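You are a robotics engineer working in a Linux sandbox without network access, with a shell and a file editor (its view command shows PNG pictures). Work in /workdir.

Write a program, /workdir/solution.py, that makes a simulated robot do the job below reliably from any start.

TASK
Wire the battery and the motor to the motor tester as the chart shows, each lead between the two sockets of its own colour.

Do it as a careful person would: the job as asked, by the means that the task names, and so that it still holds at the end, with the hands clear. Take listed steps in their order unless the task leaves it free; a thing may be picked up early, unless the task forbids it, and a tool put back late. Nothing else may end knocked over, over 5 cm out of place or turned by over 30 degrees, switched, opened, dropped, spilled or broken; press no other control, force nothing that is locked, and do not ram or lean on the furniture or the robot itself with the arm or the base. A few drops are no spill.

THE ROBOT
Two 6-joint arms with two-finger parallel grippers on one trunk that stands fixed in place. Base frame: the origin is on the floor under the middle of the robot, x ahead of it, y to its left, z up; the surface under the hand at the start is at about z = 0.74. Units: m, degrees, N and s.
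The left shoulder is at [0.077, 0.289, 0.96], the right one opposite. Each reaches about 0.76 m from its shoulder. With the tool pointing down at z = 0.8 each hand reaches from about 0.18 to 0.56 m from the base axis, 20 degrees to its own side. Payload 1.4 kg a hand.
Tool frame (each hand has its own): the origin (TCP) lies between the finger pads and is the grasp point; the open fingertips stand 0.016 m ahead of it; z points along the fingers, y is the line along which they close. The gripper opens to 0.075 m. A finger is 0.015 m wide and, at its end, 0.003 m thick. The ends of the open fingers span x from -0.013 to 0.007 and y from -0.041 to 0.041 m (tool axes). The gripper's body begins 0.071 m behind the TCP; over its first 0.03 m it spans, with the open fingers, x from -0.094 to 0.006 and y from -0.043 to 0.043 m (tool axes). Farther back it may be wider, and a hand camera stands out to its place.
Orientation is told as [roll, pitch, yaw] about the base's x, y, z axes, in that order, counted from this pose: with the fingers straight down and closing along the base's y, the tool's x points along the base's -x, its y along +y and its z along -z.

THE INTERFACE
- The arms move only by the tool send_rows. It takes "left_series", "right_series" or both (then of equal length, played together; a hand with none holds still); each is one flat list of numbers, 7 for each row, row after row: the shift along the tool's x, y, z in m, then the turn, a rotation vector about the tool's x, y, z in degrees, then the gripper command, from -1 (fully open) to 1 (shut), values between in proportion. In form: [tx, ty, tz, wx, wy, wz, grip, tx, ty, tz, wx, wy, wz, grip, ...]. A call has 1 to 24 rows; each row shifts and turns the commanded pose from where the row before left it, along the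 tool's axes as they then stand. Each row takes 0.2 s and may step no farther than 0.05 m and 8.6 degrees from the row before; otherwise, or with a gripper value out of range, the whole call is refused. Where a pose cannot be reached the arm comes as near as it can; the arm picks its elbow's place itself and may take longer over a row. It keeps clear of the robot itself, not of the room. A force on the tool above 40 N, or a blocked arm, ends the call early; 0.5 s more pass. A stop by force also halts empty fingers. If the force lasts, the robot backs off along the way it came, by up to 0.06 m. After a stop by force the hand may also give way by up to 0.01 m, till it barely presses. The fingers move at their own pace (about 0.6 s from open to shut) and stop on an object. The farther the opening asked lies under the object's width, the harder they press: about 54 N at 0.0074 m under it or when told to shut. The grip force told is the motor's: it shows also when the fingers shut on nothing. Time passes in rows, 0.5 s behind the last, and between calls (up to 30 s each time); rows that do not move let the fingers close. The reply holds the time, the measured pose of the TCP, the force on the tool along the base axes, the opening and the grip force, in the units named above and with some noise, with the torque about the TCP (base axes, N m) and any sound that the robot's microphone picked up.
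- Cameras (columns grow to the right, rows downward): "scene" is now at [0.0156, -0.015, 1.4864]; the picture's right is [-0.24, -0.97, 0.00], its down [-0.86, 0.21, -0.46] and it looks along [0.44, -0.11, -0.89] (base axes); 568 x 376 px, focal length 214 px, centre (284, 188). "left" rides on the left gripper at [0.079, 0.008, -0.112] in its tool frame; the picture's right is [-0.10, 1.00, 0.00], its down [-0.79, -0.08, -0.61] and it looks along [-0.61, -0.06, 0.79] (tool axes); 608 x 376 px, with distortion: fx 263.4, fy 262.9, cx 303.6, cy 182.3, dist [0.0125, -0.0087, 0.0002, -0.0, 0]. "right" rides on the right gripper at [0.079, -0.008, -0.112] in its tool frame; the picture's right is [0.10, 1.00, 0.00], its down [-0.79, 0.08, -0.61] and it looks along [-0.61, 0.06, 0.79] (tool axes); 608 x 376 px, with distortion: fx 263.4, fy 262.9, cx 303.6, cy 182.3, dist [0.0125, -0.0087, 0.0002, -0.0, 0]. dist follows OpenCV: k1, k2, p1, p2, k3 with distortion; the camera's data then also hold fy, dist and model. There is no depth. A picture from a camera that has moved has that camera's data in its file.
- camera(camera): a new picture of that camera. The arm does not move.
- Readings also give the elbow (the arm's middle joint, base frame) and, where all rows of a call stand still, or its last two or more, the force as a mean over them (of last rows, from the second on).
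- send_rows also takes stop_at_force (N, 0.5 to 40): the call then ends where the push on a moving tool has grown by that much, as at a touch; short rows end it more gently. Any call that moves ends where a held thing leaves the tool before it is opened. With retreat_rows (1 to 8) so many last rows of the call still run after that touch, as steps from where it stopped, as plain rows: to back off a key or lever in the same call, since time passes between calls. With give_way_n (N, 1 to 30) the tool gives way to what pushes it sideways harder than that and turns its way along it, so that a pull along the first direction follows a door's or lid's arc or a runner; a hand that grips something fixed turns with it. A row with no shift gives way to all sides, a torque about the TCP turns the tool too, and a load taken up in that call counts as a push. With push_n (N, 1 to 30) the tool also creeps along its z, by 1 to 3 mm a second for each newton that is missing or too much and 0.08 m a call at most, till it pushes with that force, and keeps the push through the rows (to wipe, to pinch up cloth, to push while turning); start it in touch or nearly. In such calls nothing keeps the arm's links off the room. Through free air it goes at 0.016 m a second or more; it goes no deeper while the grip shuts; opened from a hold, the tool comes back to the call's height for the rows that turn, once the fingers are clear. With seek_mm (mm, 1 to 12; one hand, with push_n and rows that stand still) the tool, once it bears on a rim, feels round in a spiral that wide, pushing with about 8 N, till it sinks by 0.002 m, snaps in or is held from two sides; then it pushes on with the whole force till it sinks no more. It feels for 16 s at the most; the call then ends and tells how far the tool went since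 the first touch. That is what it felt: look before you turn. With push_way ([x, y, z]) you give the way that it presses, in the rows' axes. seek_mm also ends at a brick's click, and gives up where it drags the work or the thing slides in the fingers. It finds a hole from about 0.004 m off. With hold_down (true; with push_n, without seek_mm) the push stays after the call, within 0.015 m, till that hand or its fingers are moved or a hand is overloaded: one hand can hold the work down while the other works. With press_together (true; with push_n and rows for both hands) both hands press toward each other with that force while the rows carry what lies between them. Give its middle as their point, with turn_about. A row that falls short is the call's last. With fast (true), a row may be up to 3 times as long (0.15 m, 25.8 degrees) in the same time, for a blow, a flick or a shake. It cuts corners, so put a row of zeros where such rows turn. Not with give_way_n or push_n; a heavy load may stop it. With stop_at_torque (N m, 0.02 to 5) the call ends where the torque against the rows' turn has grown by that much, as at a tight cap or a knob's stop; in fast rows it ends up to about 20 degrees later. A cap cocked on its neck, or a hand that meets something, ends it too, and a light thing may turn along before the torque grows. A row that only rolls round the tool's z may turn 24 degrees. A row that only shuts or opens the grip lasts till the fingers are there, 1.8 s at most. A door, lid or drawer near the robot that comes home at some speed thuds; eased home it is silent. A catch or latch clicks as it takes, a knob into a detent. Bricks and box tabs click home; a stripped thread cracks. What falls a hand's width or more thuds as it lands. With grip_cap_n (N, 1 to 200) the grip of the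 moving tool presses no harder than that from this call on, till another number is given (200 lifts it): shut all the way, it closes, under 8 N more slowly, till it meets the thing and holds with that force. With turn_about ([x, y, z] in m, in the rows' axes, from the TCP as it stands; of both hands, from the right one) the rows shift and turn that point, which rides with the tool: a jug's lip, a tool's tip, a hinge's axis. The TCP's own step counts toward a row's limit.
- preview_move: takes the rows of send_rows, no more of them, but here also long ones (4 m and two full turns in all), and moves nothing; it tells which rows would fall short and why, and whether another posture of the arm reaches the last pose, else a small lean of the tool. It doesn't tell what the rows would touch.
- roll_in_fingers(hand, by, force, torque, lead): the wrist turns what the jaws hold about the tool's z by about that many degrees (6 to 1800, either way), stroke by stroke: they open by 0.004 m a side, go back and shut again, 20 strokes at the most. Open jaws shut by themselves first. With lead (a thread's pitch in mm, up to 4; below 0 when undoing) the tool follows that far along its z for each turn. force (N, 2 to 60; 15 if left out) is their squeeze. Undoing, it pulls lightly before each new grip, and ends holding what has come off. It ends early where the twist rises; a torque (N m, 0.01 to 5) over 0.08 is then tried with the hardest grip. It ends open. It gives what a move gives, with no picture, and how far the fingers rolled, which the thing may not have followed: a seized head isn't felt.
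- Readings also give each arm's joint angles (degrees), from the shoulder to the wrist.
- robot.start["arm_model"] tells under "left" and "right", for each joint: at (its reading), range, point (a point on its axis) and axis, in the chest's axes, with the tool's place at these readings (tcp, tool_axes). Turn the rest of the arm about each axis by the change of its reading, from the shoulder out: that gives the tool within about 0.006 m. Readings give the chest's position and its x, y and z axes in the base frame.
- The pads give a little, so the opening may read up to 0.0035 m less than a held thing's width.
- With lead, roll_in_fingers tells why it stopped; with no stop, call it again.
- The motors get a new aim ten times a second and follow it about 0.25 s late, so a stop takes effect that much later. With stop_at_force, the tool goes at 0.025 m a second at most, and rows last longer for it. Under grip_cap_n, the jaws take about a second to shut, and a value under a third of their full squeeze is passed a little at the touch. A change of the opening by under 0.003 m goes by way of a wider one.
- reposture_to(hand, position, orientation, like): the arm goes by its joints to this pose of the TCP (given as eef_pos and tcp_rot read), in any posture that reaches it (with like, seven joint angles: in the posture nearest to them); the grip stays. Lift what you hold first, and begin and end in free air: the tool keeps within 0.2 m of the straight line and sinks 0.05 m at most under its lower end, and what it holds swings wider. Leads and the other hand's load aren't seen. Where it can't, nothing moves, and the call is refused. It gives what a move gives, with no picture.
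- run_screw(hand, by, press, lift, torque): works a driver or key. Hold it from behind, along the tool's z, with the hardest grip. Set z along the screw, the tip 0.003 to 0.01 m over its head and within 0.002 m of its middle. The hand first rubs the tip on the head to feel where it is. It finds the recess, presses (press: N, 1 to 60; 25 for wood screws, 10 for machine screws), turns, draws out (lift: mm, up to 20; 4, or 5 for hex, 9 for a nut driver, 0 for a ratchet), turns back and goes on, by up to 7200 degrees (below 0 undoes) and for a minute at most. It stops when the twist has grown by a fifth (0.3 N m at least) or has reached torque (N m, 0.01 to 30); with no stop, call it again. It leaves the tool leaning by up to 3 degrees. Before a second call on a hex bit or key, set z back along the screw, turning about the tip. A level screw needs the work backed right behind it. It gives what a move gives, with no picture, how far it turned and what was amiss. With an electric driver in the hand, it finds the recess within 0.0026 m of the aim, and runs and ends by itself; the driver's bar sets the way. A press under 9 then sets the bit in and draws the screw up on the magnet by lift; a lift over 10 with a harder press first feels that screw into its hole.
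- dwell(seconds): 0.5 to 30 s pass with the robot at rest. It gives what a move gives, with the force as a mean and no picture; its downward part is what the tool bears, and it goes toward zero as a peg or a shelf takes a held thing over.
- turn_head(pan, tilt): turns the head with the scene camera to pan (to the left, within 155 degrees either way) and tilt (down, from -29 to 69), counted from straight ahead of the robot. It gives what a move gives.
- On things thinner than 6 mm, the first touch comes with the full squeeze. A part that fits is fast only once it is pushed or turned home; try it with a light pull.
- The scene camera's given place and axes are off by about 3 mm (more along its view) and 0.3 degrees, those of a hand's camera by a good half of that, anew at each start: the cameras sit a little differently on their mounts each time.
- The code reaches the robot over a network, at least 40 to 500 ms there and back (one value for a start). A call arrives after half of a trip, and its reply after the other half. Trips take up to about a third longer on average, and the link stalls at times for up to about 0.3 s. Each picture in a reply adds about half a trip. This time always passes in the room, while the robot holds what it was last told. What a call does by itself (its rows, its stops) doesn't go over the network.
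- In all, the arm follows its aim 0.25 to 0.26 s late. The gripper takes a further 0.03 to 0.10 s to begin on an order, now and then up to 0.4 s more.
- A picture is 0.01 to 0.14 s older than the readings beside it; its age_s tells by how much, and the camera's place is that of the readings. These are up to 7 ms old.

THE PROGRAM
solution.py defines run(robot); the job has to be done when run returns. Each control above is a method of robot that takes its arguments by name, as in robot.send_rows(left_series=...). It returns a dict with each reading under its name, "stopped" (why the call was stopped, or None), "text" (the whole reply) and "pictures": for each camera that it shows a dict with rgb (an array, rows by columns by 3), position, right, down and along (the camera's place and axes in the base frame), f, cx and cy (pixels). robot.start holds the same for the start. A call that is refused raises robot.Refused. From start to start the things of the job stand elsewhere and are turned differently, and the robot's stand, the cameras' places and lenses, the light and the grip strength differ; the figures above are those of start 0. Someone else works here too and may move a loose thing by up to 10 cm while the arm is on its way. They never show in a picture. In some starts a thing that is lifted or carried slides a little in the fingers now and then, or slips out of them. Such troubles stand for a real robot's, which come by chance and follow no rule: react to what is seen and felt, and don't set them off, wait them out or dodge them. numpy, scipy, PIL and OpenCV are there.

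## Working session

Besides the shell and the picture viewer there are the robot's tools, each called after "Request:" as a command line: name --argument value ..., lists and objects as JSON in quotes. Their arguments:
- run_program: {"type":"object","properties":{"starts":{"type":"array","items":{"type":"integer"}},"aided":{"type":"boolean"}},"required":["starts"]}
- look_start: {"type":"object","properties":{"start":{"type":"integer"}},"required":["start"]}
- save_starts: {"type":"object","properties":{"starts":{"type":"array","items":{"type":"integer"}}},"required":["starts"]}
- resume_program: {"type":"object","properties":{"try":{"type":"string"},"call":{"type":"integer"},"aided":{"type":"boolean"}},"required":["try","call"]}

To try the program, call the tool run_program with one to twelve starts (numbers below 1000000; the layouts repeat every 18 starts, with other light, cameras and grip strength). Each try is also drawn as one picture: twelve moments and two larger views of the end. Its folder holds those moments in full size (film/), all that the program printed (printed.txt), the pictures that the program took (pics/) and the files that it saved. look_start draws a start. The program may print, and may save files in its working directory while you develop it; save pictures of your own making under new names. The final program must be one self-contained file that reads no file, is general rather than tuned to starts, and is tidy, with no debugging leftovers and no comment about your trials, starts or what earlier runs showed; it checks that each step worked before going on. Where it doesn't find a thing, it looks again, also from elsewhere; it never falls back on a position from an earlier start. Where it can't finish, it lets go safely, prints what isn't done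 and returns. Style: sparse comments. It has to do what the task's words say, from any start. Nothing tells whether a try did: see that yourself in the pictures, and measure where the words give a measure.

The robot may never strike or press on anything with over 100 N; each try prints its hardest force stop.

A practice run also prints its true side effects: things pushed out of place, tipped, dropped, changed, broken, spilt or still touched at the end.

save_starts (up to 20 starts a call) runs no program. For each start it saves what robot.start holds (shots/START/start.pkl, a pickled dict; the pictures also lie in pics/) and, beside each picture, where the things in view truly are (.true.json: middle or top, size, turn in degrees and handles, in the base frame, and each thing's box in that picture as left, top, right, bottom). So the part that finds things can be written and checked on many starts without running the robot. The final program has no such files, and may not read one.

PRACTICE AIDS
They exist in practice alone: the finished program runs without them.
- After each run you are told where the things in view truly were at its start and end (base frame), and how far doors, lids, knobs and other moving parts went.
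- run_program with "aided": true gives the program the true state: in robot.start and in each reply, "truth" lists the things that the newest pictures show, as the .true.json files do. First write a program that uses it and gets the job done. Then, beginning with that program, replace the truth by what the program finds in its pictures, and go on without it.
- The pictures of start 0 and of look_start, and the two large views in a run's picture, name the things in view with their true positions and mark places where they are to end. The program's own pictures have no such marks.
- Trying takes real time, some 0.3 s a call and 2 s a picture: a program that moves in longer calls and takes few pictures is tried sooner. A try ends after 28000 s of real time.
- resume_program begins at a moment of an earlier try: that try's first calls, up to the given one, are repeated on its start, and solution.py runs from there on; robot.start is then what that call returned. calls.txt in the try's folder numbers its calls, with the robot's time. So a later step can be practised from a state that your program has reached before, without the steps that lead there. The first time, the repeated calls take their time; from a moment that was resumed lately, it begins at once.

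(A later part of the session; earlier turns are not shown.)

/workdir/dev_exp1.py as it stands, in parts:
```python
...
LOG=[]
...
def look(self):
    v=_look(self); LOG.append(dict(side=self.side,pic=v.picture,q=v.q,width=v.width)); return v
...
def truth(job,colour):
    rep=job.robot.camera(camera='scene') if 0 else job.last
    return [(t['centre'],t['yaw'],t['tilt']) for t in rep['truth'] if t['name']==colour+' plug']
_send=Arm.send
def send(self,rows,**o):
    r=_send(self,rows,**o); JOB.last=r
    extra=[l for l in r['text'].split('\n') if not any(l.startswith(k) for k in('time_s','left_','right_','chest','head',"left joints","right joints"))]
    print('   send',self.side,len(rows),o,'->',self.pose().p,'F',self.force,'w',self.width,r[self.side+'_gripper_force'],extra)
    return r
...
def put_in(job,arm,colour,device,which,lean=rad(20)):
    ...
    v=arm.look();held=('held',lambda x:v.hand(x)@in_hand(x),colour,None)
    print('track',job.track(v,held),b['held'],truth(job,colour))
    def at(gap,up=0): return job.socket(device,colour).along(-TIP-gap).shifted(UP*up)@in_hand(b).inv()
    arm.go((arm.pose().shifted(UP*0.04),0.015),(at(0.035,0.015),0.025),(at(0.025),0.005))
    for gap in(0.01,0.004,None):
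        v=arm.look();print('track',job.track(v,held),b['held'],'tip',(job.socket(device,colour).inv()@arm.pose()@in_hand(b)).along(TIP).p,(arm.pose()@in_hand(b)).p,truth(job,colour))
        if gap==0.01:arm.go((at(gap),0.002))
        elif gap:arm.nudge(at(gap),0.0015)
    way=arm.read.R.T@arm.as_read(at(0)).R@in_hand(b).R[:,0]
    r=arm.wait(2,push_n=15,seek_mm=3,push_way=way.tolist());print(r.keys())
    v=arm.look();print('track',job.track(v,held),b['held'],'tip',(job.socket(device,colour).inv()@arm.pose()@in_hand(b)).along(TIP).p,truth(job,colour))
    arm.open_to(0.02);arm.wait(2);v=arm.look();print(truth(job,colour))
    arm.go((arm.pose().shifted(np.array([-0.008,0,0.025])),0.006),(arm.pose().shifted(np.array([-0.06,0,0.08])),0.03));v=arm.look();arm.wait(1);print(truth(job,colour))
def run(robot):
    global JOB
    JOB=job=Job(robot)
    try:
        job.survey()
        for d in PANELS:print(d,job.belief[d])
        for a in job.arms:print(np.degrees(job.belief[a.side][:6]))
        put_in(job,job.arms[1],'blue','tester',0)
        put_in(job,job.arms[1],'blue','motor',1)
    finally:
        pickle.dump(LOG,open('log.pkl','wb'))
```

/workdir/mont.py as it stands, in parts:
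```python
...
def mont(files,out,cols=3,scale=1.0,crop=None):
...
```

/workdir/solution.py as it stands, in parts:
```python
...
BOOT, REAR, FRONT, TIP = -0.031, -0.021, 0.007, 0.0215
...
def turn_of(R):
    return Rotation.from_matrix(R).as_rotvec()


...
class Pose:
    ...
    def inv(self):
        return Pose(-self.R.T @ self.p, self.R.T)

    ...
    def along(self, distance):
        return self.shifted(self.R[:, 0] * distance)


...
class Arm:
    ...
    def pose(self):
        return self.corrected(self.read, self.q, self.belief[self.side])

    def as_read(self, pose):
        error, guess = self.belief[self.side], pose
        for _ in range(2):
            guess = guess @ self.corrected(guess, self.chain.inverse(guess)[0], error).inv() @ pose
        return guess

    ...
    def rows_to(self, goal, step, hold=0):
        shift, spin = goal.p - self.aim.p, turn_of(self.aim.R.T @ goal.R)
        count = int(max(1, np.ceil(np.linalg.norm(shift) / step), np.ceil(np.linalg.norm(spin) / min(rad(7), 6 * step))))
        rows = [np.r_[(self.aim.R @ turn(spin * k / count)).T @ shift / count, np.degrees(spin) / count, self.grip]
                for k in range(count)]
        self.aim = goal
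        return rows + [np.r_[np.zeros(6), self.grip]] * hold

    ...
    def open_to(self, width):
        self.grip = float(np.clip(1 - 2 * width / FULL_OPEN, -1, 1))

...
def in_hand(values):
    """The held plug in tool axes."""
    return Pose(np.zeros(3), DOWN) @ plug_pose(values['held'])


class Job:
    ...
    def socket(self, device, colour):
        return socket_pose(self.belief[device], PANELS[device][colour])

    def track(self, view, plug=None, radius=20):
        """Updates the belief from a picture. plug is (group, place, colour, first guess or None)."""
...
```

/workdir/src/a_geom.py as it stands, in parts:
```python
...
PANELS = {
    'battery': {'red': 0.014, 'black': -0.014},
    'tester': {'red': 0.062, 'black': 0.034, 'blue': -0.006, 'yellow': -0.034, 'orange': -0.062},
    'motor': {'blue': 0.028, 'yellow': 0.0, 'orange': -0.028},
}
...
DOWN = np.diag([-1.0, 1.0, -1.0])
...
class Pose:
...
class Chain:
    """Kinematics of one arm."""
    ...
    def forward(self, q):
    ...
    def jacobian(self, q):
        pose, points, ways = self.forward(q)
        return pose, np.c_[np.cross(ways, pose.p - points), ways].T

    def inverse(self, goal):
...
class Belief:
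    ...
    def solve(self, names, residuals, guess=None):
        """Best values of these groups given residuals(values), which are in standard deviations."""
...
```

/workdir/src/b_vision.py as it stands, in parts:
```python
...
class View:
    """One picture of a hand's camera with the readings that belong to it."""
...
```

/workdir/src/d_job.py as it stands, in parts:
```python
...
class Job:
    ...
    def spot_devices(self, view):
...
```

View /workdir/runs/006_start0/film.png

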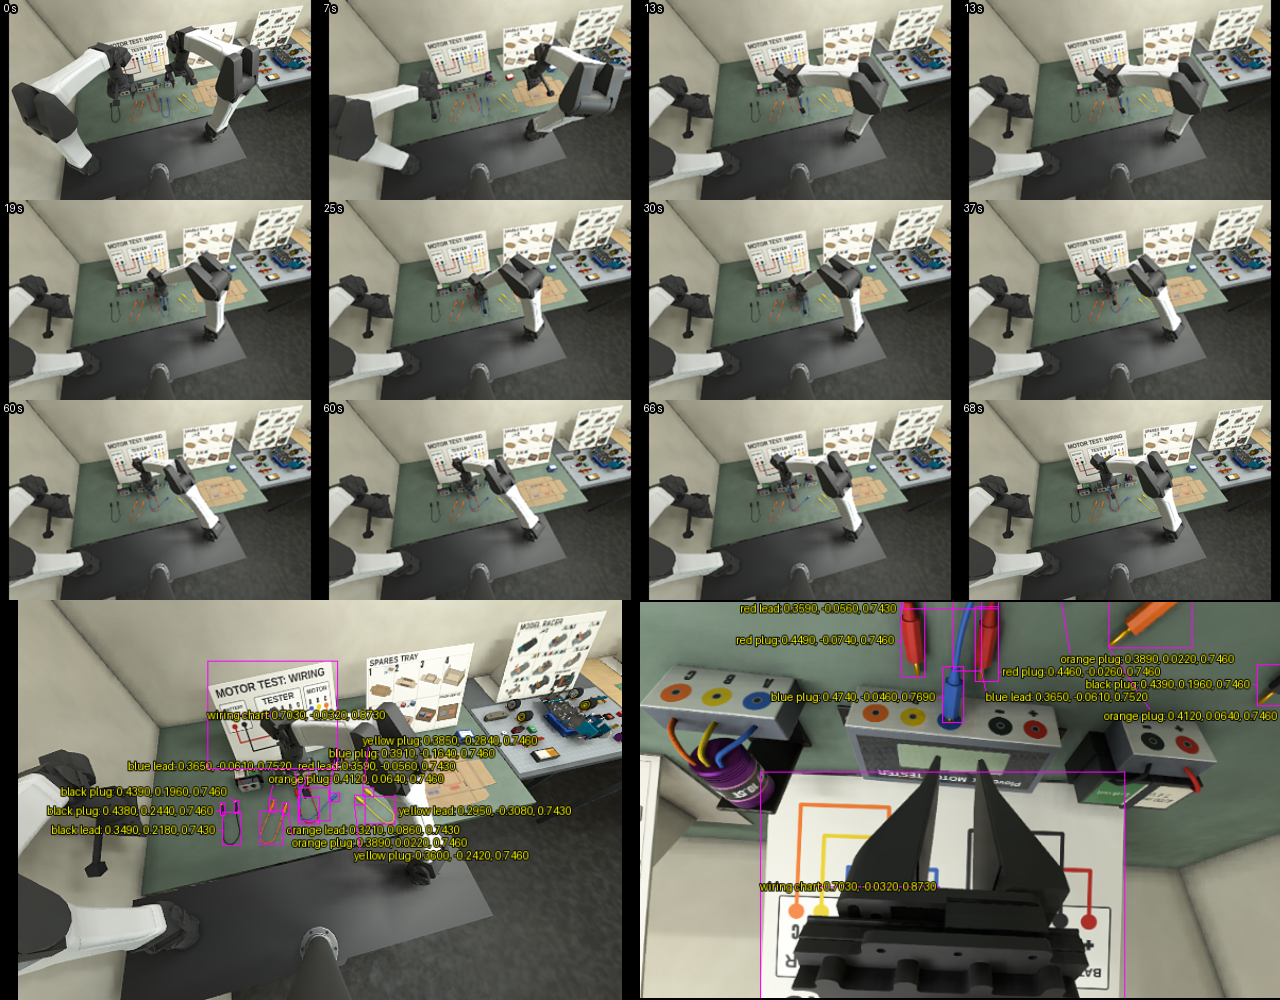

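```bash
cd /workdir; cat mont.py; cat runs/006_start0/calls.txt | cut -c1-150; python3 -c "
import cv2,numpy as np
from mont import mont
fs=['runs/006_start0/pics/%03d_right.png'%i for i in (17,21,23,26,29,31,34,36,39)]
ims=[cv2.imread(f)[::-1,::-1][110:330,150:450].copy() for f in fs]
mont(ims,'v/a.png',3,2)
"
```

```text
import sys,cv2,numpy as np
def mont(files,out,cols=3,scale=1.0,crop=None):
    ims=[]
    for f in files:
        im=cv2.imread(f) if isinstance(f,str) else f
        if crop: im=im[crop[1]:crop[3],crop[0]:crop[2]]
        if scale!=1: im=cv2.resize(im,None,fx=scale,fy=scale,interpolation=cv2.INTER_CUBIC)
        ims.append(im)
    h=max(i.shape[0] for i in ims);w=max(i.shape[1] for i in ims)
    rows=(len(ims)+cols-1)//cols
    M=np.zeros((rows*h,cols*w,3),np.uint8)
    for k,i in enumerate(ims):
        M[k//cols*h:k//cols*h+i.shape[0],k%cols*w:k%cols*w+i.shape[1]]=i
    cv2.imwrite(out,M)
if __name__=='__main__':
    mont(sys.argv[4:],sys.argv[1],int(sys.argv[2]),float(sys.argv[3]))
1 2.4 s send_rows
2 4.3 s send_rows
3 4.8 s camera
4 6.8 s send_rows
5 7.4 s camera
6 10.2 s send_rows
7 12.8 s send_rows
8 13.5 s camera
9 15.5 s send_rows
10 16.1 s camera
11 18.6 s send_rows
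12 19.2 s camera
13 22.1 s send_rows
14 22.6 s camera
15 24.7 s send_rows
16 26.9 s send_rows
17 27.3 s camera
18 29.2 s send_rows
19 29.7 s camera
20 33.2 s send_rows
21 33.8 s camera
22 37.0 s send_rows
23 37.5 s camera
24 39.7 s send_rows
25 40.3 s camera
26 60.0 s send_rows
27 60.6 s camera
28 62.6 s send_rows
29 63.2 s camera
30 66.2 s send_rows
31 66.7 s camera
32 68.2 s send_rows
```

View /workdir/v/a.png

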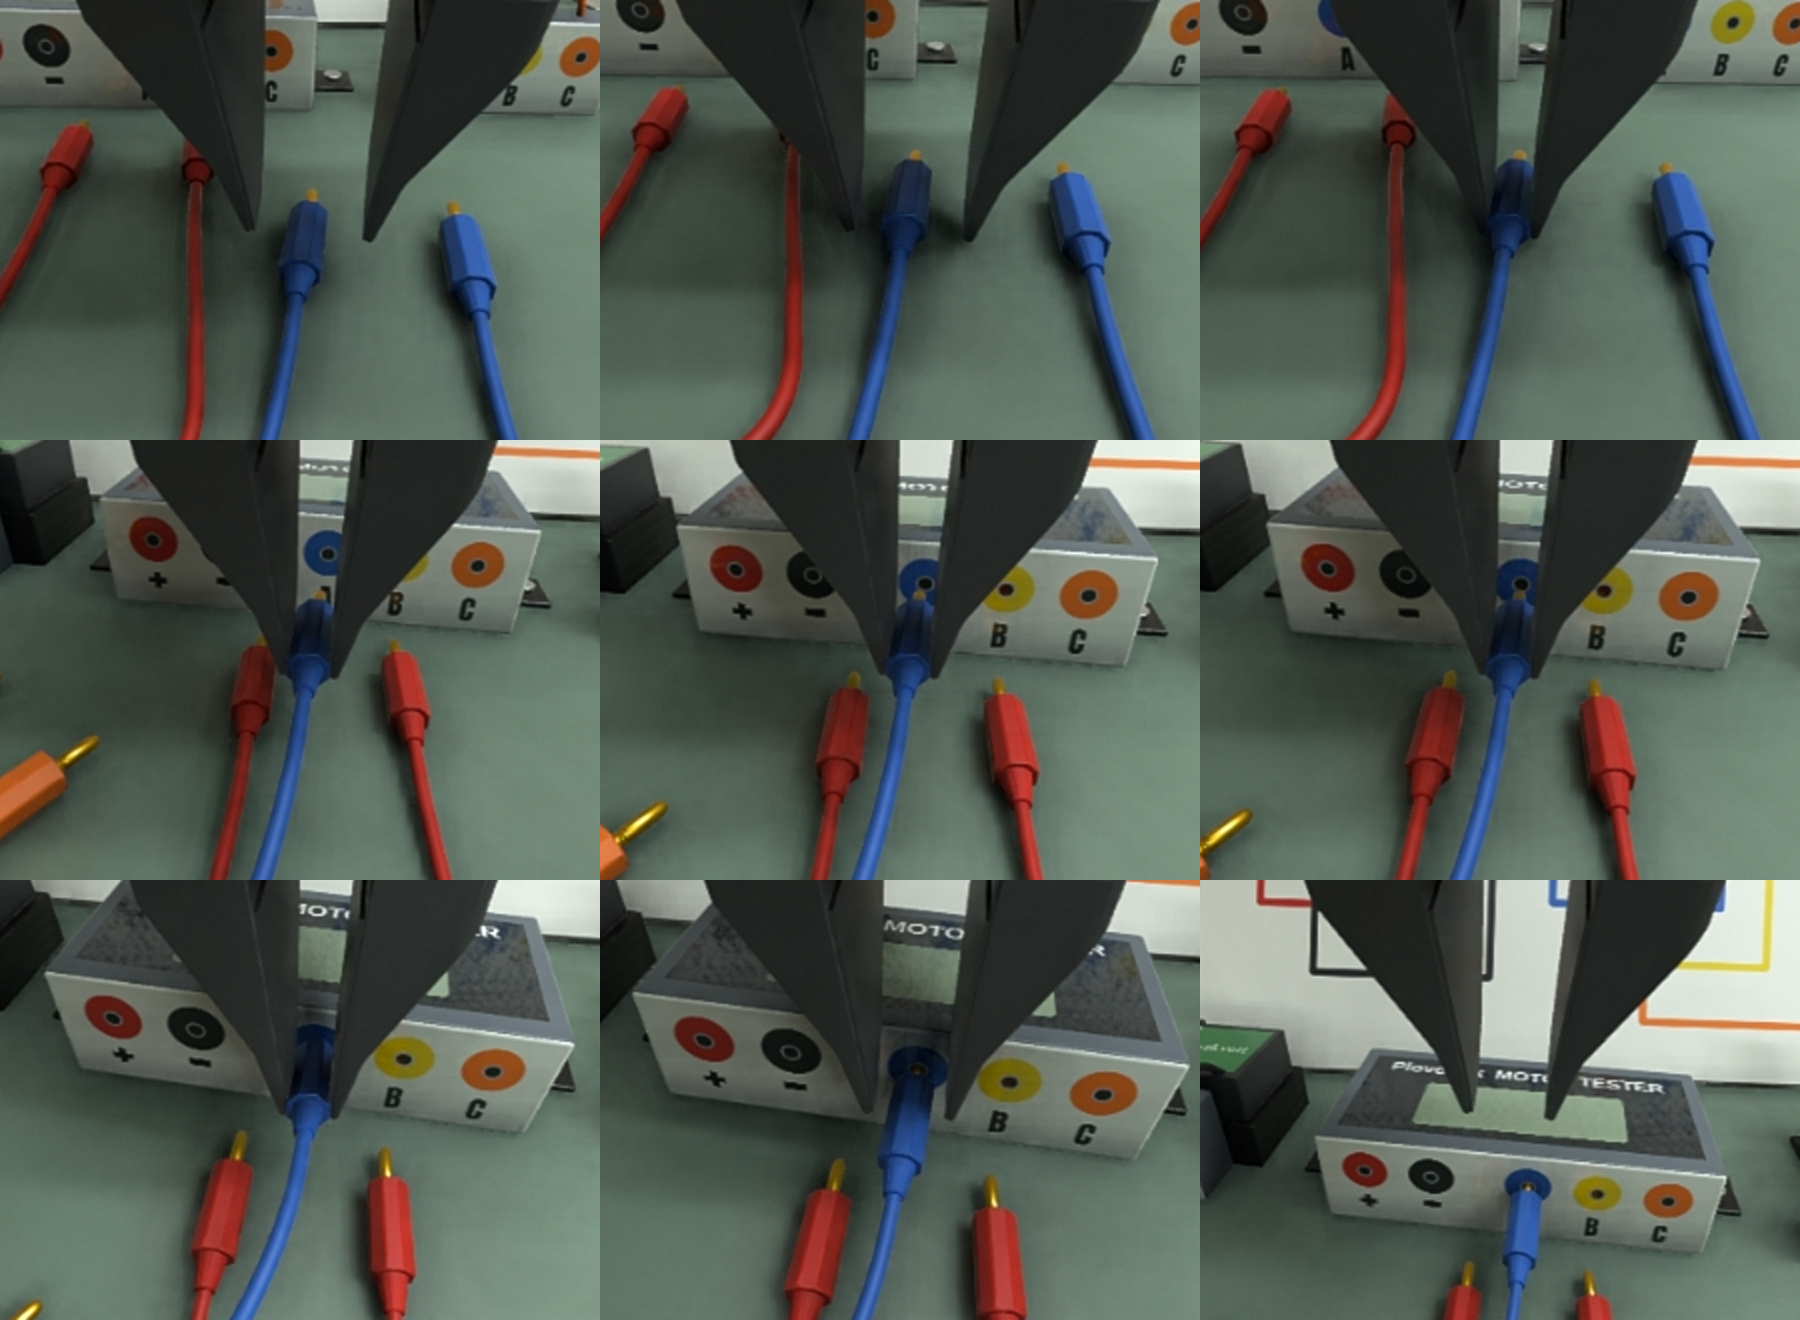

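```bash
cd /workdir; cat > t3.py <<'E'
import pickle,numpy as np
exec(open('src/a_geom.py').read())
np.set_printoptions(precision=3, suppress=True, linewidth=200)
L=pickle.load(open('runs/006_start0/log.pkl','rb'))
st=pickle.load(open('shots/0/start.pkl','rb'))
ch=Chain(st,'right')
for l in L[-5:]:
    P=ch.forward(l['q'])[0]
    print(np.degrees(l['q']),P.p*1000,Rotation.from_matrix(P.R@DOWN).as_euler('xyz',degrees=True))
q=L[-3]['q'];P,J=ch.jacobian(q)
print(J)
print(J[:3].T@np.array([13.9,3.6,-7.9]))
print(ch.forward(q)[1])
E
python3 t3.py; sed -n 28,34p runs/006_start0/printed.txt | cut -c1-1000; ls runs/006_start0
```

```text
[ 36.6  41.2  93.8  23.8 102.7  35.9] [438.969 -32.641 789.413] [  2.897 -24.399  -2.308]
[ 36.   42.2  92.4  24.5 102.2  35.1] [443.408 -34.212 787.461] [  2.735 -23.913  -1.933]
[32.7 55.6 65.1 49.8 96.8 31. ] [463.781 -37.353 790.958] [ -0.881 -11.63    1.228]
[32.6 55.8 64.8 47.9 97.6 31.1] [473.243 -35.003 790.841] [ -0.47  -13.746   0.795]
[ 36.7  36.1  84.6  37.5 102.7  35. ] [446.333 -26.825 861.958] [  2.895 -24.914  -1.391]
[[-0.263 -0.142 -0.268 -0.206  0.091 -0.001]
 [ 0.404 -0.091 -0.172 -0.132 -0.141  0.044]
 [ 0.    -0.462 -0.244 -0.003 -0.003 -0.001]
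 [ 0.    -0.54  -0.54  -0.54  -0.83   0.202]
 [ 0.     0.841  0.841  0.841 -0.533 -0.011]
 [ 1.     0.     0.     0.    -0.165 -0.979]]
[-2.198  1.343 -2.413 -3.316  0.78   0.153]
[[ 0.06  -0.3    0.919]
 [ 0.077 -0.289  0.96 ]
 [ 0.26  -0.172  1.109]
 [ 0.463 -0.041  1.036]
 [ 0.506 -0.014  0.969]
 [ 0.48  -0.035  0.928]]
   send right 4 {} -> [ 0.4348 -0.0483  0.7802] F [-2.4 -1.2  1.1] w 0.0109 54.3 []
track (np.float32(165.97845), np.float32(0.8888889)) [ 0.0133 -0.0001 -0.0163 -0.0135  0.3502] tip [-0.0045 -0.0001 -0.0007] [ 0.4528 -0.0487  0.7691] [([0.462, -0.046, 0.769], -90.0, 90), ([0.388, -0.163, 0.746], -135.0, 90)]
   send right 2 {'push_n': 15, 'seek_mm': 3, 'push_way': [-0.9369197577458261, -0.006976475432545427, 0.34947488655988923]} -> [ 0.4544 -0.0513  0.7871] F [-13.9  -3.6   7.9] w 0.0109 53.8 ['the right tool went since the first touch: [0.0032, 0.0, 0.0054]']
dict_keys(['stopped', 'text', 'time_s', 'left_eef_pos', 'left_tcp_rot', 'left_force', 'left_mean force', 'left_moment', 'left_grip_width', 'left_gripper_force', 'left_joint angles', 'left_elbow', 'right_eef_pos', 'right_tcp_rot', 'right_force', 'right_mean force', 'right_moment', 'right_grip_width', 'right_gripper_force', 'right_joint angles', 'right_elbow', "right joints allow a turn about the tool's z of", 'the right tool went since the first touch', 'chest position', 'chest axes', 'head pan, tilt', 'truth', 'pictures'])
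track (np.float32(174.0), np.float32(0.22222222)) [ 0.0132 -0.0001 -0.0163 -0.0135  0.3506] tip [ 0.0081 -0.0003 -0.0011] [([0.475, -0.047, 0.774], -87.0, 77), ([0.389, -0.165, 0.746], -148.0, 90)]
   send right 2 {} -> [ 0.4613 -0.0474  0.7869] F [-13.1  -2.8   7.2] w 0.0199 0.3 []
[([0.474, -0.046, 0.769], -91.0, 93)]
calls.txt
film
film.png
log.pkl
pics
printed.txt
solution.py
```

```bash
cd /workdir; cat >> t3.py <<'E'
A=ch.forward(L[-2]['q'])[0];B=ch.forward(L[-1]['q'])[0]
cmd=Pose(B.p-B.R@A.R.T@np.array([-0.06,0,0.08]),B.R)
qc=ch.inverse(cmd)[0]
for k,F in((-3,[13.9,3.6,-7.9]),(-2,[13.1,2.8,-7.2])):
    q=L[k]['q'];P,J=ch.jacobian(q);tau=J[:3].T@np.array(F)
    print(np.degrees(qc-q),tau,tau/(qc-q))
E
python3 t3.py | tail -2
```

```text
[ -0.776   0.166   0.416 -13.806   4.09   -0.515] [-2.198  1.343 -2.413 -3.316  0.78   0.153] [ 162.24   463.544 -331.967   13.764   10.926  -17.047]
[ -0.676  -0.034   0.716 -11.906   3.29   -0.615] [-2.315  1.27  -2.164 -2.985  0.794  0.12 ] [  196.171 -2138.286  -173.031    14.367    13.822   -11.148]
```

```bash
cd /workdir; python3 - <<'E'
s=open('dev_exp1.py').read()
a=s.index("    way=arm.read.R.T@"); b=s.index("    v=arm.look();print('track',job.track(v,held),b['held'],'tip',(job.socket(device,colour).inv()@arm.pose()@in_hand(b)).along(TIP).p,truth(job,colour))\n    arm.open_to(0.02)")
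new='''    K=np.array([80,80,80,11,11,11.])
    def loaded(pose,force):
        goal=arm.as_read(pose);q=arm.chain.inverse(goal)[0];P,J=arm.chain.jacobian(q)
        W=np.r_[force,np.cross(pose.R@in_hand(b).p,force)]
        return arm.chain.forward(q+J.T@W/K)[0]@P.inv()@goal
    S=job.socket(device,colour);F=0
    def state():
        T=(S.inv()@arm.pose()@in_hand(b)).along(TIP);return T.p,np.degrees(turn_of(T.R))
    for k in range(34):
        d0=state()[0][0]
        r=arm.send(arm.rows_to(loaded(at(-min(d0+0.002,0.0145)),F*S.R[:,0]),0.004))
        P,J=arm.chain.jacobian(arm.q);qc=arm.chain.inverse(aimx[0])[0]
        W=-np.r_[r[arm.side+'_force'],r[arm.side+'_moment']]
        STEPS.append((qc,arm.q,J.T@W,F))
        print('F',F,'tip',state()[0]*1000,state()[1],'dq',np.degrees(qc-arm.q),'tau',J.T@W,truth(job,colour)[:1])
        if state()[0][0]-d0<0.001:F+=1.5
        if F>22:break
    v=arm.look()
    d0=state()[0][0]
    arm.send(arm.rows_to(loaded(at(-d0),0*S.R[:,0]),0.006));print(state(),truth(job,colour)[:1])
'''
s=s[:a]+new+s[b:]
s=s.replace("def send(self,rows,**o):\n    r=_send(self,rows,**o); JOB.last=r","STEPS=[];aimx=[None]\ndef send(self,rows,**o):\n    aimx[0]=self.aim;r=_send(self,rows,**o); JOB.last=r\n    if not r['stopped']:self.aim=aimx[0]")
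s=s.replace("pickle.dump(LOG,open('log.pkl','wb'))","pickle.dump(LOG,open('log.pkl','wb'));pickle.dump(STEPS,open('steps.pkl','wb'))")
s=s.replace("        put_in(job,job.arms[1],'blue','motor',1)\n","")
open('dev_exp1.py','w').write(s)
E
cat src/*.py dev_exp1.py > solution.py
```

```text
(no output)
```

Request:
run_program --starts '[0]' --aided true

```text
start 0: the program ran to its end; ended at 102 s after 64 calls; force stops 1, the hardest at 41 N; side effects: none; picture: runs/007_start0/film.png
truly, at the start (base frame, m): black lead middle [0.349, 0.218, 0.743]; black plug middle [0.438, 0.244, 0.746], turned -89.0 degrees; black plug middle [0.439, 0.196, 0.746], turned -89.0 degrees; orange lead middle [0.321, 0.086, 0.743]; orange plug middle [0.412, 0.064, 0.746], turned -118.0 degrees; orange plug middle [0.389, 0.022, 0.746], turned -118.0 degrees; red lead middle [0.356, -0.057, 0.743]; red plug middle [0.444, -0.027, 0.746], turned -86.0 degrees; red plug middle [0.447, -0.074, 0.746], turned -86.0 degrees; blue lead middle [0.301, -0.125, 0.743]; blue plug middle [0.393, -0.114, 0.746], turned -98.0 degrees; blue plug middle [0.386, -0.162, 0.746], turned -98.0 degrees; yellow lead middle [0.295, -0.308, 0.743]; yellow plug middle [0.36, -0.242, 0.746], turned -59.0 degrees; yellow plug middle [0.385, -0.284, 0.746], turned -59.0 degrees; brown card tray left inner wall middle [0.363, -0.386, 0.741], turned to 0.0 degrees (shut 90.0, open 0.0)
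truly, at the end (base frame, m): black lead middle [0.349, 0.218, 0.743]; black plug middle [0.438, 0.244, 0.746], turned -89.0 degrees; black plug middle [0.439, 0.196, 0.746], turned -89.0 degrees; orange lead middle [0.321, 0.086, 0.743]; orange plug middle [0.412, 0.064, 0.746], turned -118.0 degrees; orange plug middle [0.389, 0.022, 0.746], turned -118.0 degrees; red lead middle [0.358, -0.056, 0.743]; red plug middle [0.445, -0.027, 0.746], turned -87.0 degrees; red plug middle [0.448, -0.074, 0.746], turned -85.0 degrees; blue lead middle [0.37, -0.06, 0.754]; blue plug middle [0.48, -0.046, 0.77], turned -89.0 degrees; blue plug middle [0.393, -0.163, 0.746], turned -152.0 degrees; yellow lead middle [0.295, -0.308, 0.743]; yellow plug middle [0.36, -0.242, 0.746], turned -59.0 degrees; yellow plug middle [0.385, -0.284, 0.746], turned -59.0 degrees; wiring chart middle [0.703, -0.032, 0.873], turned -85.0 degrees
truly, parts that move: brown card tray left inner wall turns from 90 (shut) to 0 (open) degrees: 0 at the start, 0 to 0 on the way, 0 at the end
485  -1.53    -1.3218 -17.6169   9.7427  -0.3081] tau [ -6.7908 -11.9515 -11.3804  -5.1943   2.6248  -0.0331] [([0.481, -0.046, 0.771], -90.0, 85)]
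   send right 3 {} -> [ 0.4644 -0.0532  0.7892] F [-21.9   2.9 -21.3] w 0.0107 53.5 []
F 16.5 tip [24.8014 -5.4256  8.1213] [ 2.2466  0.8119 -1.6351] dq [ -1.1362  -1.6906  -1.5461 -19.2159  10.7127  -0.307 ] tau [ -6.9569 -13.0122 -12.1698  -5.4715   2.6684   0.0045] [([0.481, -0.046, 0.771], -90.0, 85)]
   send right 3 {} -> [ 0.4651 -0.0538  0.7895] F [-24.7   2.3 -18.9] w 0.0107 53.5 []
F 18.0 tip [25.4645 -6.0921  8.398 ] [ 2.5298  0.7957 -1.7295] dq [ -1.2239  -1.7513  -1.9704 -20.6149  11.6828  -0.4059] tau [ -7.4142 -12.3675 -12.4962  -6.0404   2.8229   0.0236] [([0.481, -0.046, 0.771], -90.0, 85)]
   send right 3 {} -> [ 0.4562 -0.0497  0.7853] F [-2.1  1.2 -8.9] w 0.0107 54.6 ['stops so far: 1', 'stopped in row 3 (right hand): the arm was blocked; the commanded pose is now the measured one']
F 19.5 tip [16.028  -1.2252  2.4819] [ 4.0731  3.3594 -1.1338] dq [ -1.5115  -2.312   -2.4945 -23.014   15.3528  -0.5048] tau [-1.1406 -4.2736 -2.8081 -0.6716  0.4638  0.0385] [([0.481, -0.046, 0.772], -90.0, 84)]
   send right 39 {} -> [ 0.4563 -0.0498  0.788 ] F [ -0.8   2.2 -12.2] w 0.0107 53.8 ['stops so far: 2, the hardest at 41 N', 'stopped in row 9 (right hand): the force on the tool passed its limit at 41 N (the readings are from after the stop); the commanded pose is now the measured one']
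F 21.0 tip [16.2288 -1.4435  5.3809] [ 4.5125  3.0139 -1.3464] dq [ -1.6992  -1.773   -3.5183 -24.0134  16.2229  -0.6037] tau [-1.2144 -5.3718 -3.0103 -0.3127  0.3263  0.0563] [([0.48, -0.046, 0.773], -91.0, 80)]
   send right 3 {} -> [ 0.455  -0.0493  0.7848] F [-3.9  0.2 -1.1] w 0.0107 54.1 ['stops so far: 2, the hardest at 41 N']
(array([ 0.0155, -0.0013,  0.0043]), array([-0.3615,  0.0159, -0.4502])) [([0.48, -0.046, 0.772], -90.0, 83)]
track (np.float32(180.0), np.float32(0.5555556)) [ 0.0131 -0.0001 -0.0161 -0.0061  0.3555] tip [ 0.0143 -0.0002  0.0035] [([0.48, -0.046, 0.772], -90.0, 83)]
   send right 2 {} -> [ 0.4611 -0.0499  0.7857] F [0.6 0.8 0.6] w 0.0198 0.1 ['stops so far: 2, the hardest at 41 N']
[([0.48, -0.046, 0.77], -90.0, 90)]
   send right 9 {} -> [ 0.4088 -0.0492  0.8674] F [ 2.3  2.1 -0.5] w 0.0198 0.0 ['stops so far: 2, the hardest at 41 N']
   send right 1 {} -> [ 0.4087 -0.0492  0.8673] F [ 1.2  0.9 -1.2] w 0.0198 0.0 ['stops so far: 2, the hardest at 41 N']
[([0.48, -0.046, 0.77], -89.0, 89)]
```

```bash
cd /workdir; sed -n '28,200p' runs/007_start0/printed.txt | grep -v '^track' | sed 's/   send right//; s/\[(\[/[/' | cut -c1-260
```

```text
 5 {} -> [ 0.4353 -0.0474  0.7802] F [-4.1 -2.   0.7] w 0.0107 53.7 []
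 1 {} -> [ 0.4379 -0.0473  0.7806] F [-1.2 -1.  -0.8] w 0.0107 54.0 []
F 0 tip [-1.6169  0.8716  0.174 ] [ 0.0088 -0.1257 -0.1749] dq [-0.1611 -0.0389  0.2139 -0.092  -0.1127 -0.3408] tau [ 0.1061 -0.6348 -0.794  -0.4225 -0.0246  0.0097] [0.464, -0.045, 0.77], -90.0, 90)]
 1 {} -> [ 0.4401 -0.0471  0.7818] F [-1.7 -2.5  0.2] w 0.0107 53.9 []
F 0 tip [0.6051 0.9457 1.3975] [ 0.0999 -0.2288 -0.3344] dq [-0.1424  0.1329  0.0361 -0.0184 -0.164  -0.4174] tau [ 0.5493 -0.353  -0.9381 -0.6266 -0.2248  0.0852] [0.467, -0.045, 0.771], -90.0, 90)]
 1 {} -> [ 0.4414 -0.0467  0.7819] F [-2.7 -0.9  0.1] w 0.0107 54.0 []
F 0 tip [1.9065 1.3992 1.4206] [ 0.0194 -0.1218 -0.2743] dq [-0.308   0.1783 -0.0946 -0.1625 -0.2111 -0.5787] tau [-0.3709 -0.3702 -0.9114 -0.5953  0.098   0.0437] [0.467, -0.045, 0.771], -90.0, 90)]
 1 {} -> [ 0.442  -0.0475  0.7814] F [-2.5 -1.5 -0.7] w 0.0107 54.1 []
F 0 tip [2.5056 0.5147 0.7671] [-0.1498  0.0868 -0.3527] dq [-0.2044  0.0818  0.0332 -0.3109 -0.2385 -0.4725] tau [-0.0587 -0.7786 -1.208  -0.6948  0.0267  0.044 ] [0.468, -0.046, 0.771], -90.0, 90)]
 3 {} -> [ 0.4443 -0.0484  0.7814] F [-3.1 -2.  -1.7] w 0.0107 53.9 []
F 1.5 tip [ 4.7304 -0.1559  0.8132] [ 0.0688  0.097  -0.1811] dq [-0.2363 -0.0834 -0.165  -1.9258  0.8336 -0.2145] tau [-0.0363 -1.4274 -1.8227 -0.9953  0.0913  0.0759] [0.47, -0.046, 0.77], -90.0, 90)]
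 1 {} -> [ 0.4451 -0.0487  0.7811] F [-5.8 -2.1  0.5] w 0.0107 53.9 []
F 1.5 tip [ 5.5972 -0.5316  0.4109] [-0.1079  0.2047 -0.2556] dq [-0.2996 -0.1327 -0.2076 -2.0657  0.6838 -0.2734] tau [-0.6981 -0.8156 -2.0377 -1.4215  0.2916  0.0742] [0.471, -0.046, 0.77], -90.0, 90)]
 3 {} -> [ 0.4473 -0.0492  0.7822] F [-2.9  0.6 -1.9] w 0.0107 54.6 []
F 3.0 tip [ 7.7839 -1.2121  1.6108] [ 0.0684  0.0925 -0.4792] dq [-0.4506 -0.0549 -0.5853 -3.5528  1.5445 -0.334 ] tau [-1.0159 -1.3476 -1.387  -0.7203  0.4399 -0.007 ] [0.472, -0.046, 0.77], -90.0, 90)]
 1 {} -> [ 0.4484 -0.0492  0.7822] F [-6.1 -0.3 -5.3] w 0.0107 54.1 []
F 3.0 tip [ 8.8662 -1.1834  1.3948] [ 0.4705  0.3884 -0.5498] dq [-0.3093  0.0935 -0.9252 -3.4949  1.9928 -0.4883] tau [-1.5021 -3.4823 -3.4932 -1.693   0.6609  0.042 ] [0.473, -0.046, 0.77], -90.0, 89)]
 1 {} -> [ 0.45   -0.0492  0.7821] F [-7.7 -2.2 -3. ] w 0.0107 54.3 []
F 3.0 tip [10.47   -1.2429  1.2937] [ 0.4695  0.3843 -0.6489] dq [-0.2874 -0.033  -0.7442 -3.4658  1.9673 -0.5642] tau [-1.1374 -2.748  -3.6261 -2.0509  0.4952  0.0826] [0.474, -0.046, 0.77], -90.0, 89)]
 1 {} -> [ 0.4507 -0.0492  0.7822] F [-7.  -2.4 -4.1] w 0.0107 54.0 []
F 3.0 tip [11.0352 -1.1122  1.2189] [ 0.3133  0.6007 -0.4285] dq [-0.4025 -0.0746 -0.6198 -3.8727  2.0297 -0.3762] tau [-0.8835 -3.1759 -3.7525 -1.9943  0.415   0.1001] [0.475, -0.046, 0.77], -90.0, 89)]
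 3 {} -> [ 0.4518 -0.0498  0.7834] F [-8.6 -2.3 -6.4] w 0.0107 54.2 []
F 4.5 tip [12.1578 -1.6957  2.1911] [ 0.4298  0.8991 -0.5056] dq [-0.5306 -0.3436 -0.4129 -6.0011  3.0887 -0.3144] tau [-1.3534 -4.5604 -4.9392 -2.5278  0.6523  0.111 ] [0.475, -0.046, 0.771], -90.0, 89)]
 1 {} -> [ 0.4523 -0.05    0.783 ] F [-9.6 -1.5 -4. ] w 0.0107 54.1 []
F 4.5 tip [12.5926 -1.9198  1.75  ] [ 0.3488  1.0065 -0.5439] dq [-0.5106 -0.3614 -0.4485 -6.1657  3.0609 -0.3921] tau [-1.9018 -3.4356 -4.3247 -2.4082  0.7483  0.057 ] [0.476, -0.046, 0.771], -90.0, 88)]
 3 {} -> [ 0.4539 -0.0502  0.7836] F [-13.   -0.5  -6.3] w 0.0107 54.2 []
F 6.0 tip [14.1259 -2.1062  2.2134] [ 0.4693  1.2099 -0.5168] dq [-0.6226 -0.6664 -0.3756 -8.1232  4.1225 -0.3147] tau [-3.2471 -4.9643 -5.8358 -3.1492  1.28    0.0646] [0.476, -0.046, 0.771], -90.0, 88)]
 1 {} -> [ 0.4539 -0.0502  0.7836] F [-11.2  -1.8  -4.9] w 0.0107 54.4 []
F 6.0 tip [14.1259 -2.1062  2.2134] [ 0.4693  1.2099 -0.5168] dq [-0.6226 -0.6664 -0.3756 -8.1232  4.1225 -0.3147] tau [-2.2186 -4.1499 -5.142  -2.8577  0.9332  0.0742] [0.476, -0.046, 0.771], -90.0, 88)]
 3 {} -> [ 0.4551 -0.0508  0.7841] F [-11.1   1.   -5. ] w 0.0107 54.8 []
F 7.5 tip [15.4655 -2.7241  2.9171] [ 0.7355  0.895  -0.6982] dq [-0.7102 -0.627  -1.     -9.2221  4.9925 -0.2136] tau [-3.3431 -3.9567 -4.6374 -2.5151  1.3219 -0.0137] [0.477, -0.046, 0.771], -90.0, 88)]
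 1 {} -> [ 0.4551 -0.0509  0.784 ] F [-11.    0.9  -5.3] w 0.0107 54.0 []
F 7.5 tip [15.4421 -2.8307  2.7533] [ 0.7374  0.9948 -0.7032] dq [-0.7102 -0.627  -1.     -9.2221  4.9925 -0.2136] tau [-3.2364 -4.063  -4.6825 -2.4961  1.2915 -0.0525] [0.477, -0.046, 0.771], -90.0, 88)]
 3 {} -> [ 0.4566 -0.0513  0.7852] F [-11.    2.9  -6.7] w 0.0107 53.9 []
F 9.0 tip [16.8912 -3.154   3.8526] [ 1.2259  1.0859 -0.7343] dq [ -0.6979  -0.7876  -1.1243 -10.9211   6.1625  -0.2125] tau [-4.0617 -4.6051 -4.7638 -2.3899  1.5562 -0.0951] [0.477, -0.046, 0.771], -90.0, 88)]
 1 {} -> [ 0.4566 -0.0513  0.7852] F [-10.4   2.8  -7.1] w 0.0107 54.2 []
F 9.0 tip [16.8975 -3.1456  3.8546] [ 1.2283  1.0839 -0.7335] dq [ -0.6979  -0.7876  -1.1243 -10.9211   6.2625  -0.2125] tau [-3.8758 -4.7271 -4.728  -2.3153  1.5436 -0.0988] [0.477, -0.046, 0.771], -90.0, 88)]
 3 {} -> [ 0.4583 -0.0513  0.7854] F [-13.5   1.2 -11.7] w 0.0107 54.0 []
F 10.5 tip [18.6779 -3.3712  4.1985] [ 1.4893  0.8595 -1.0172] dq [ -0.7855  -0.8482  -1.4487 -12.22     7.1326  -0.3114] tau [-4.0698 -7.5931 -7.3933 -3.5477  1.6763  0.0241] [0.478, -0.046, 0.771], -90.0, 88)]
 1 {} -> [ 0.4584 -0.0512  0.7855] F [-11.9   3.1 -11. ] w 0.0107 53.4 []
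F 10.5 tip [18.7884 -3.2198  4.3882] [ 1.5833  0.8589 -0.9833] dq [ -0.7855  -0.8482  -1.4487 -12.22     7.1326  -0.3114] tau [-4.4547 -6.8686 -6.3549 -2.9388  1.7944 -0.0316] [0.478, -0.046, 0.771], -90.0, 88)]
 3 {} -> [ 0.4612 -0.0517  0.7869] F [-16.5  -0.5 -17.3] w 0.0107 54.2 ['heard: snap']
F 12.0 tip [21.6127 -3.7815  5.8516] [ 1.852   0.6376 -1.2659] dq [ -0.7732  -1.1088  -1.3731 -13.819    8.0026  -0.3103] tau [ -4.1504 -10.7493 -10.1449  -4.6479   1.7515   0.1025] [0.48, -0.046, 0.771], -90.0, 87)]
 1 {} -> [ 0.4613 -0.0517  0.7868] F [-17.1   0.9 -15.9] w 0.0107 53.9 []
F 12.0 tip [21.7125 -3.7794  5.8452] [ 1.852   0.6376 -1.2659] dq [ -0.7732  -1.1088  -1.3731 -13.819    8.0026  -0.3103] tau [ -4.9023 -10.0276  -9.6367  -4.4846   1.9904   0.0576] [0.48, -0.046, 0.771], -90.0, 86)]
 3 {} -> [ 0.4625 -0.0519  0.7879] F [-13.4   3.9 -16.2] w 0.0107 54.0 []
F 13.5 tip [22.9254 -4.1512  6.971 ] [ 1.9328  0.5251 -1.4244] dq [ -0.9609  -1.1694  -1.5974 -15.418    8.7727  -0.3092] tau [-5.1282 -9.4792 -8.161  -3.4759  2.0742 -0.1022] [0.481, -0.046, 0.771], -90.0, 86)]
 1 {} -> [ 0.4624 -0.0521  0.7878] F [-14.9   5.8 -16.7] w 0.0107 54.2 []
F 13.5 tip [22.8217 -4.2574  6.8816] [ 1.9328  0.5251 -1.4244] dq [ -0.9609  -1.1694  -1.5974 -15.418    8.7727  -0.3092] tau [-6.3228 -9.7059 -8.3369 -3.5133  2.4836 -0.1688] [0.481, -0.046, 0.771], -90.0, 86)]
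 3 {} -> [ 0.4636 -0.0527  0.7886] F [-20.5   1.2 -20. ] w 0.0107 54.1 []
F 15.0 tip [23.9488 -4.9435  7.5043] [ 2.0486  0.7225 -1.4999] dq [ -1.0485  -1.53    -1.3218 -17.5169   9.7427  -0.3081] tau [ -5.8952 -12.3665 -11.7099  -5.338    2.3967   0.0278] [0.481, -0.046, 0.771], -90.0, 86)]
 1 {} -> [ 0.4637 -0.0527  0.7887] F [-21.3   2.9 -19.3] w 0.0107 54.4 []
F 15.0 tip [24.0459 -4.9266  7.5951] [ 2.051   0.7246 -1.5   ] dq [ -1.0485  -1.53    -1.3218 -17.6169   9.7427  -0.3081] tau [ -6.7908 -11.9515 -11.3804  -5.1943   2.6248  -0.0331] [0.481, -0.046, 0.771], -90.0, 85)]
 3 {} -> [ 0.4644 -0.0532  0.7892] F [-21.9   2.9 -21.3] w 0.0107 53.5 []
F 16.5 tip [24.8014 -5.4256  8.1213] [ 2.2466  0.8119 -1.6351] dq [ -1.1362  -1.6906  -1.5461 -19.2159  10.7127  -0.307 ] tau [ -6.9569 -13.0122 -12.1698  -5.4715   2.6684   0.0045] [0.481, -0.046, 0.771], -90.0, 85)]
 3 {} -> [ 0.4651 -0.0538  0.7895] F [-24.7   2.3 -18.9] w 0.0107 53.5 []
F 18.0 tip [25.4645 -6.0921  8.398 ] [ 2.5298  0.7957 -1.7295] dq [ -1.2239  -1.7513  -1.9704 -20.6149  11.6828  -0.4059] tau [ -7.4142 -12.3675 -12.4962  -6.0404   2.8229   0.0236] [0.481, -0.046, 0.771], -90.0, 85)]
 3 {} -> [ 0.4562 -0.0497  0.7853] F [-2.1  1.2 -8.9] w 0.0107 54.6 ['stops so far: 1', 'stopped in row 3 (right hand): the arm was blocked; the commanded pose is now the measured one']
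F 19.5 tip [16.028  -1.2252  2.4819] [ 4.0731  3.3594 -1.1338] dq [ -1.5115  -2.312   -2.4945 -23.014   15.3528  -0.5048] tau [-1.1406 -4.2736 -2.8081 -0.6716  0.4638  0.0385] [0.481, -0.046, 0.772], -90.0, 84)]
 39 {} -> [ 0.4563 -0.0498  0.788 ] F [ -0.8   2.2 -12.2] w 0.0107 53.8 ['stops so far: 2, the hardest at 41 N', 'stopped in row 9 (right hand): the force on the tool passed its limit at 41 N (the readings are from after the stop); the commanded pose is now th
F 21.0 tip [16.2288 -1.4435  5.3809] [ 4.5125  3.0139 -1.3464] dq [ -1.6992  -1.773   -3.5183 -24.0134  16.2229  -0.6037] tau [-1.2144 -5.3718 -3.0103 -0.3127  0.3263  0.0563] [0.48, -0.046, 0.773], -91.0, 80)]
 3 {} -> [ 0.455  -0.0493  0.7848] F [-3.9  0.2 -1.1] w 0.0107 54.1 ['stops so far: 2, the hardest at 41 N']
(array([ 0.0155, -0.0013,  0.0043]), array([-0.3615,  0.0159, -0.4502])) [0.48, -0.046, 0.772], -90.0, 83)]
 2 {} -> [ 0.4611 -0.0499  0.7857] F [0.6 0.8 0.6] w 0.0198 0.1 ['stops so far: 2, the hardest at 41 N']
[0.48, -0.046, 0.77], -90.0, 90)]
 9 {} -> [ 0.4088 -0.0492  0.8674] F [ 2.3  2.1 -0.5] w 0.0198 0.0 ['stops so far: 2, the hardest at 41 N']
 1 {} -> [ 0.4087 -0.0492  0.8673] F [ 1.2  0.9 -1.2] w 0.0198 0.0 ['stops so far: 2, the hardest at 41 N']
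[0.48, -0.046, 0.77], -89.0, 89)]
```

```bash
cd /workdir; cat > t4.py <<'E'
import pickle,numpy as np
exec(open('src/a_geom.py').read())
np.set_printoptions(precision=3, suppress=True, linewidth=200)
S=pickle.load(open('runs/007_start0/steps.pkl','rb'))[:-2]
st=pickle.load(open('shots/0/start.pkl','rb'))
ch=Chain(st,'right')
dq=np.array([s[0]-s[1] for s in S]);tau=np.array([s[2] for s in S])
for j in range(6):
    A=np.c_[dq[:,j],np.ones(len(S))];c=np.linalg.lstsq(A,tau[:,j],rcond=None)[0]
    print(j,c,np.std(A@c-tau[:,j]),np.corrcoef(dq[:,j],tau[:,j])[0,1])
for s in S:
    P,J=ch.jacobian(s[1]); W=np.linalg.solve(J.T,s[2]);print(s[3],W, np.degrees(s[1]))
E
python3 t4.py
```

```text
0 [430.47    1.656] 0.47398813623993197 0.9794090333738817
1 [383.872  -1.29 ] 1.1712699677614742 0.9577951667419721
2 [297.552  -1.164] 1.8767243597733836 0.8540152693187022
3 [13.774 -0.625] 0.5025112064432986 0.9481512859950095
4 [14.18   0.018] 0.1254020369617201 0.9904551178144507
5 [-16.425  -0.079] 0.06405120755766398 -0.39343573203174653
0 [ 1.2   1.    0.8   0.   -0.01  0.04] [ 35.9  42.7  91.1  25.3 102.2  35.2]
0 [ 1.7   2.5  -0.2  -0.    0.05  0.03] [ 35.7  42.9  90.6  25.5 102.2  35.1]
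0 [ 2.7   0.9  -0.1  -0.    0.06 -0.  ] [ 35.7  43.2  90.1  25.9 102.2  35.1]
0 [ 2.5   1.5   0.7  -0.02  0.03  0.02] [ 35.5  43.5  89.6  26.2 102.2  34.9]
1.5 [ 3.1   2.    1.7  -0.04 -0.06 -0.  ] [ 35.2  43.6  89.3  26.3 101.9  34.6]
1.5 [ 5.8   2.1  -0.5  -0.03 -0.05  0.01] [ 35.1  44.   88.7  26.7 102.   34.5]
3.0 [ 2.9  -0.6   1.9   0.02 -0.15 -0.01] [ 34.9  43.9  88.5  26.7 101.9  34.5]
3.0 [ 6.1   0.3   5.3   0.02 -0.2  -0.01] [ 34.6  44.1  88.2  26.9 101.4  34.5]
3.0 [ 7.7   2.2   3.   -0.02 -0.11  0.02] [ 34.5  44.4  87.7  27.  101.4  34.5]
3.0 [ 7.    2.4   4.1  -0.02 -0.11  0.01] [ 34.5  44.7  87.1  27.6 101.3  34.2]
4.5 [ 8.6   2.3   6.4  -0.01 -0.24 -0.  ] [ 34.3  44.9  86.4  28.2 101.   34.1]
4.5 [ 9.6   1.5   4.    0.01 -0.12  0.03] [ 34.2  45.1  86.1  28.5 101.   34.1]
6.0 [13.    0.5   6.3   0.01 -0.22 -0.02] [ 34.   45.3  85.6  28.9 100.7  34. ]
6.0 [11.2   1.8   4.9  -0.03 -0.2   0.01] [ 34.   45.3  85.6  28.9 100.7  34. ]
7.5 [11.1  -1.    5.   -0.01 -0.23 -0.02] [ 33.8  45.1  85.9  28.4 100.6  33.9]
7.5 [11.   -0.9   5.3  -0.03 -0.21  0.02] [ 33.8  45.1  85.9  28.4 100.6  33.9]
9.0 [11.   -2.9   6.7   0.03 -0.26 -0.  ] [ 33.5  45.1  85.7  28.5 100.2  33.9]
9.0 [10.4  -2.8   7.1  -0.01 -0.3  -0.01] [ 33.5  45.1  85.7  28.5 100.1  33.9]
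10.5 [13.5  -1.2  11.7   0.02 -0.45 -0.04] [ 33.3  45.   85.7  28.2 100.   34. ]
10.5 [11.9  -3.1  11.    0.03 -0.44 -0.07] [ 33.3  45.   85.7  28.2 100.   34. ]
12.0 [16.5   0.5  17.3  -0.04 -0.43 -0.04] [33.  45.1 85.3 28.2 99.9 34. ]
12.0 [17.1  -0.9  15.9  -0.04 -0.4  -0.06] [33.  45.1 85.3 28.2 99.9 34. ]
13.5 [13.4  -3.9  16.2   0.   -0.48 -0.02] [32.9 45.  85.2 28.2 99.9 34. ]
13.5 [14.9  -5.8  16.7  -0.02 -0.44 -0.04] [32.9 45.  85.2 28.2 99.9 34. ]
15.0 [20.5  -1.2  20.   -0.12 -0.41 -0.05] [32.7 45.2 84.6 28.7 99.7 34. ]
15.0 [21.3  -2.9  19.3  -0.07 -0.33 -0.04] [32.7 45.2 84.6 28.8 99.7 34. ]
16.5 [21.9  -2.9  21.3  -0.05 -0.35 -0.06] [32.5 45.2 84.5 28.8 99.5 34. ]
18.0 [24.7  -2.3  18.9  -0.05 -0.39 -0.05] [32.3 45.1 84.6 28.6 99.3 34.1]
```

```bash
cd /workdir; cat > t5.py <<'E'
import pickle,json,numpy as np
exec(''.join(open('src/'+f).read() for f in('a_geom.py','b_vision.py','c_arm.py','d_job.py')))
np.set_printoptions(precision=3, suppress=True, linewidth=200)
class R:pass
out={}
for s in range(18):
    r=R();r.start=pickle.load(open(f'shots/{s}/start.pkl','rb'))
    job=Job(r)
    for _ in range(2):
      for a in job.arms:
        v=View(a,r.start['pictures'][a.side]);job.track(v,radius=45);job.spot_devices(v)
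    print(s,{d:job.belief[d] for d in PANELS if d in job.belief})
    out[s]={d:job.belief[d] for d in PANELS if d in job.belief}
pickle.dump(out,open('layouts.pkl','wb'))
E
python3 t5.py; ls shots/0 shots/0/pics; head -c 900 shots/0/pics/*scene.true.json
```

```text
0 {}
1 {}
2 {}
3 {}
4 {}
5 {}
6 {}
7 {}
8 {}
9 {}
10 {}
11 {}
12 {}
13 {}
14 {}
15 {}
16 {}
17 {}
shots/0:
pics
start.pkl

shots/0/pics:
000_left.json
000_left.png
000_left.true.json
000_right.json
000_right.png
000_right.true.json
000_scene.json
000_scene.png
000_scene.true.json
{"time_s": 0.0, "things": [{"name": "black lead", "centre": [0.349, 0.218, 0.743], "corners": [[0.305, 0.237, 0.742], [0.302, 0.207, 0.742], [0.411, 0.195, 0.746], [0.41, 0.243, 0.746]], "top_z": 0.746, "box": [192, 200, 209, 230]}, {"name": "black plug", "centre": [0.438, 0.244, 0.746], "size": [0.012, 0.012, 0.042], "yaw": -89.0, "tilt": 90, "foot_top_z": [0.74, 0.752], "box": [190, 190, 194, 202]}, {"name": "black plug", "centre": [0.439, 0.196, 0.746], "size": [0.012, 0.012, 0.042], "yaw": -89.0, "tilt": 90, "foot_top_z": [0.74, 0.752]}, {"name": "orange lead", "centre": [0.321, 0.086, 0.743], "corners": [[0.275, 0.089, 0.742], [0.364, 0.035, 0.746], [0.387, 0.078, 0.746], [0.292, 0.125, 0.742]], "top_z": 0.746, "box": [227, 198, 249, 229]}, {"name": "orange plug", "centre": [0.412, 0.064, 0.746], "size": [0.012, 0.012, 0.042], "yaw": -118.0, "tilt": 90, "foot_top_z": [0.74, 0.752], 
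```

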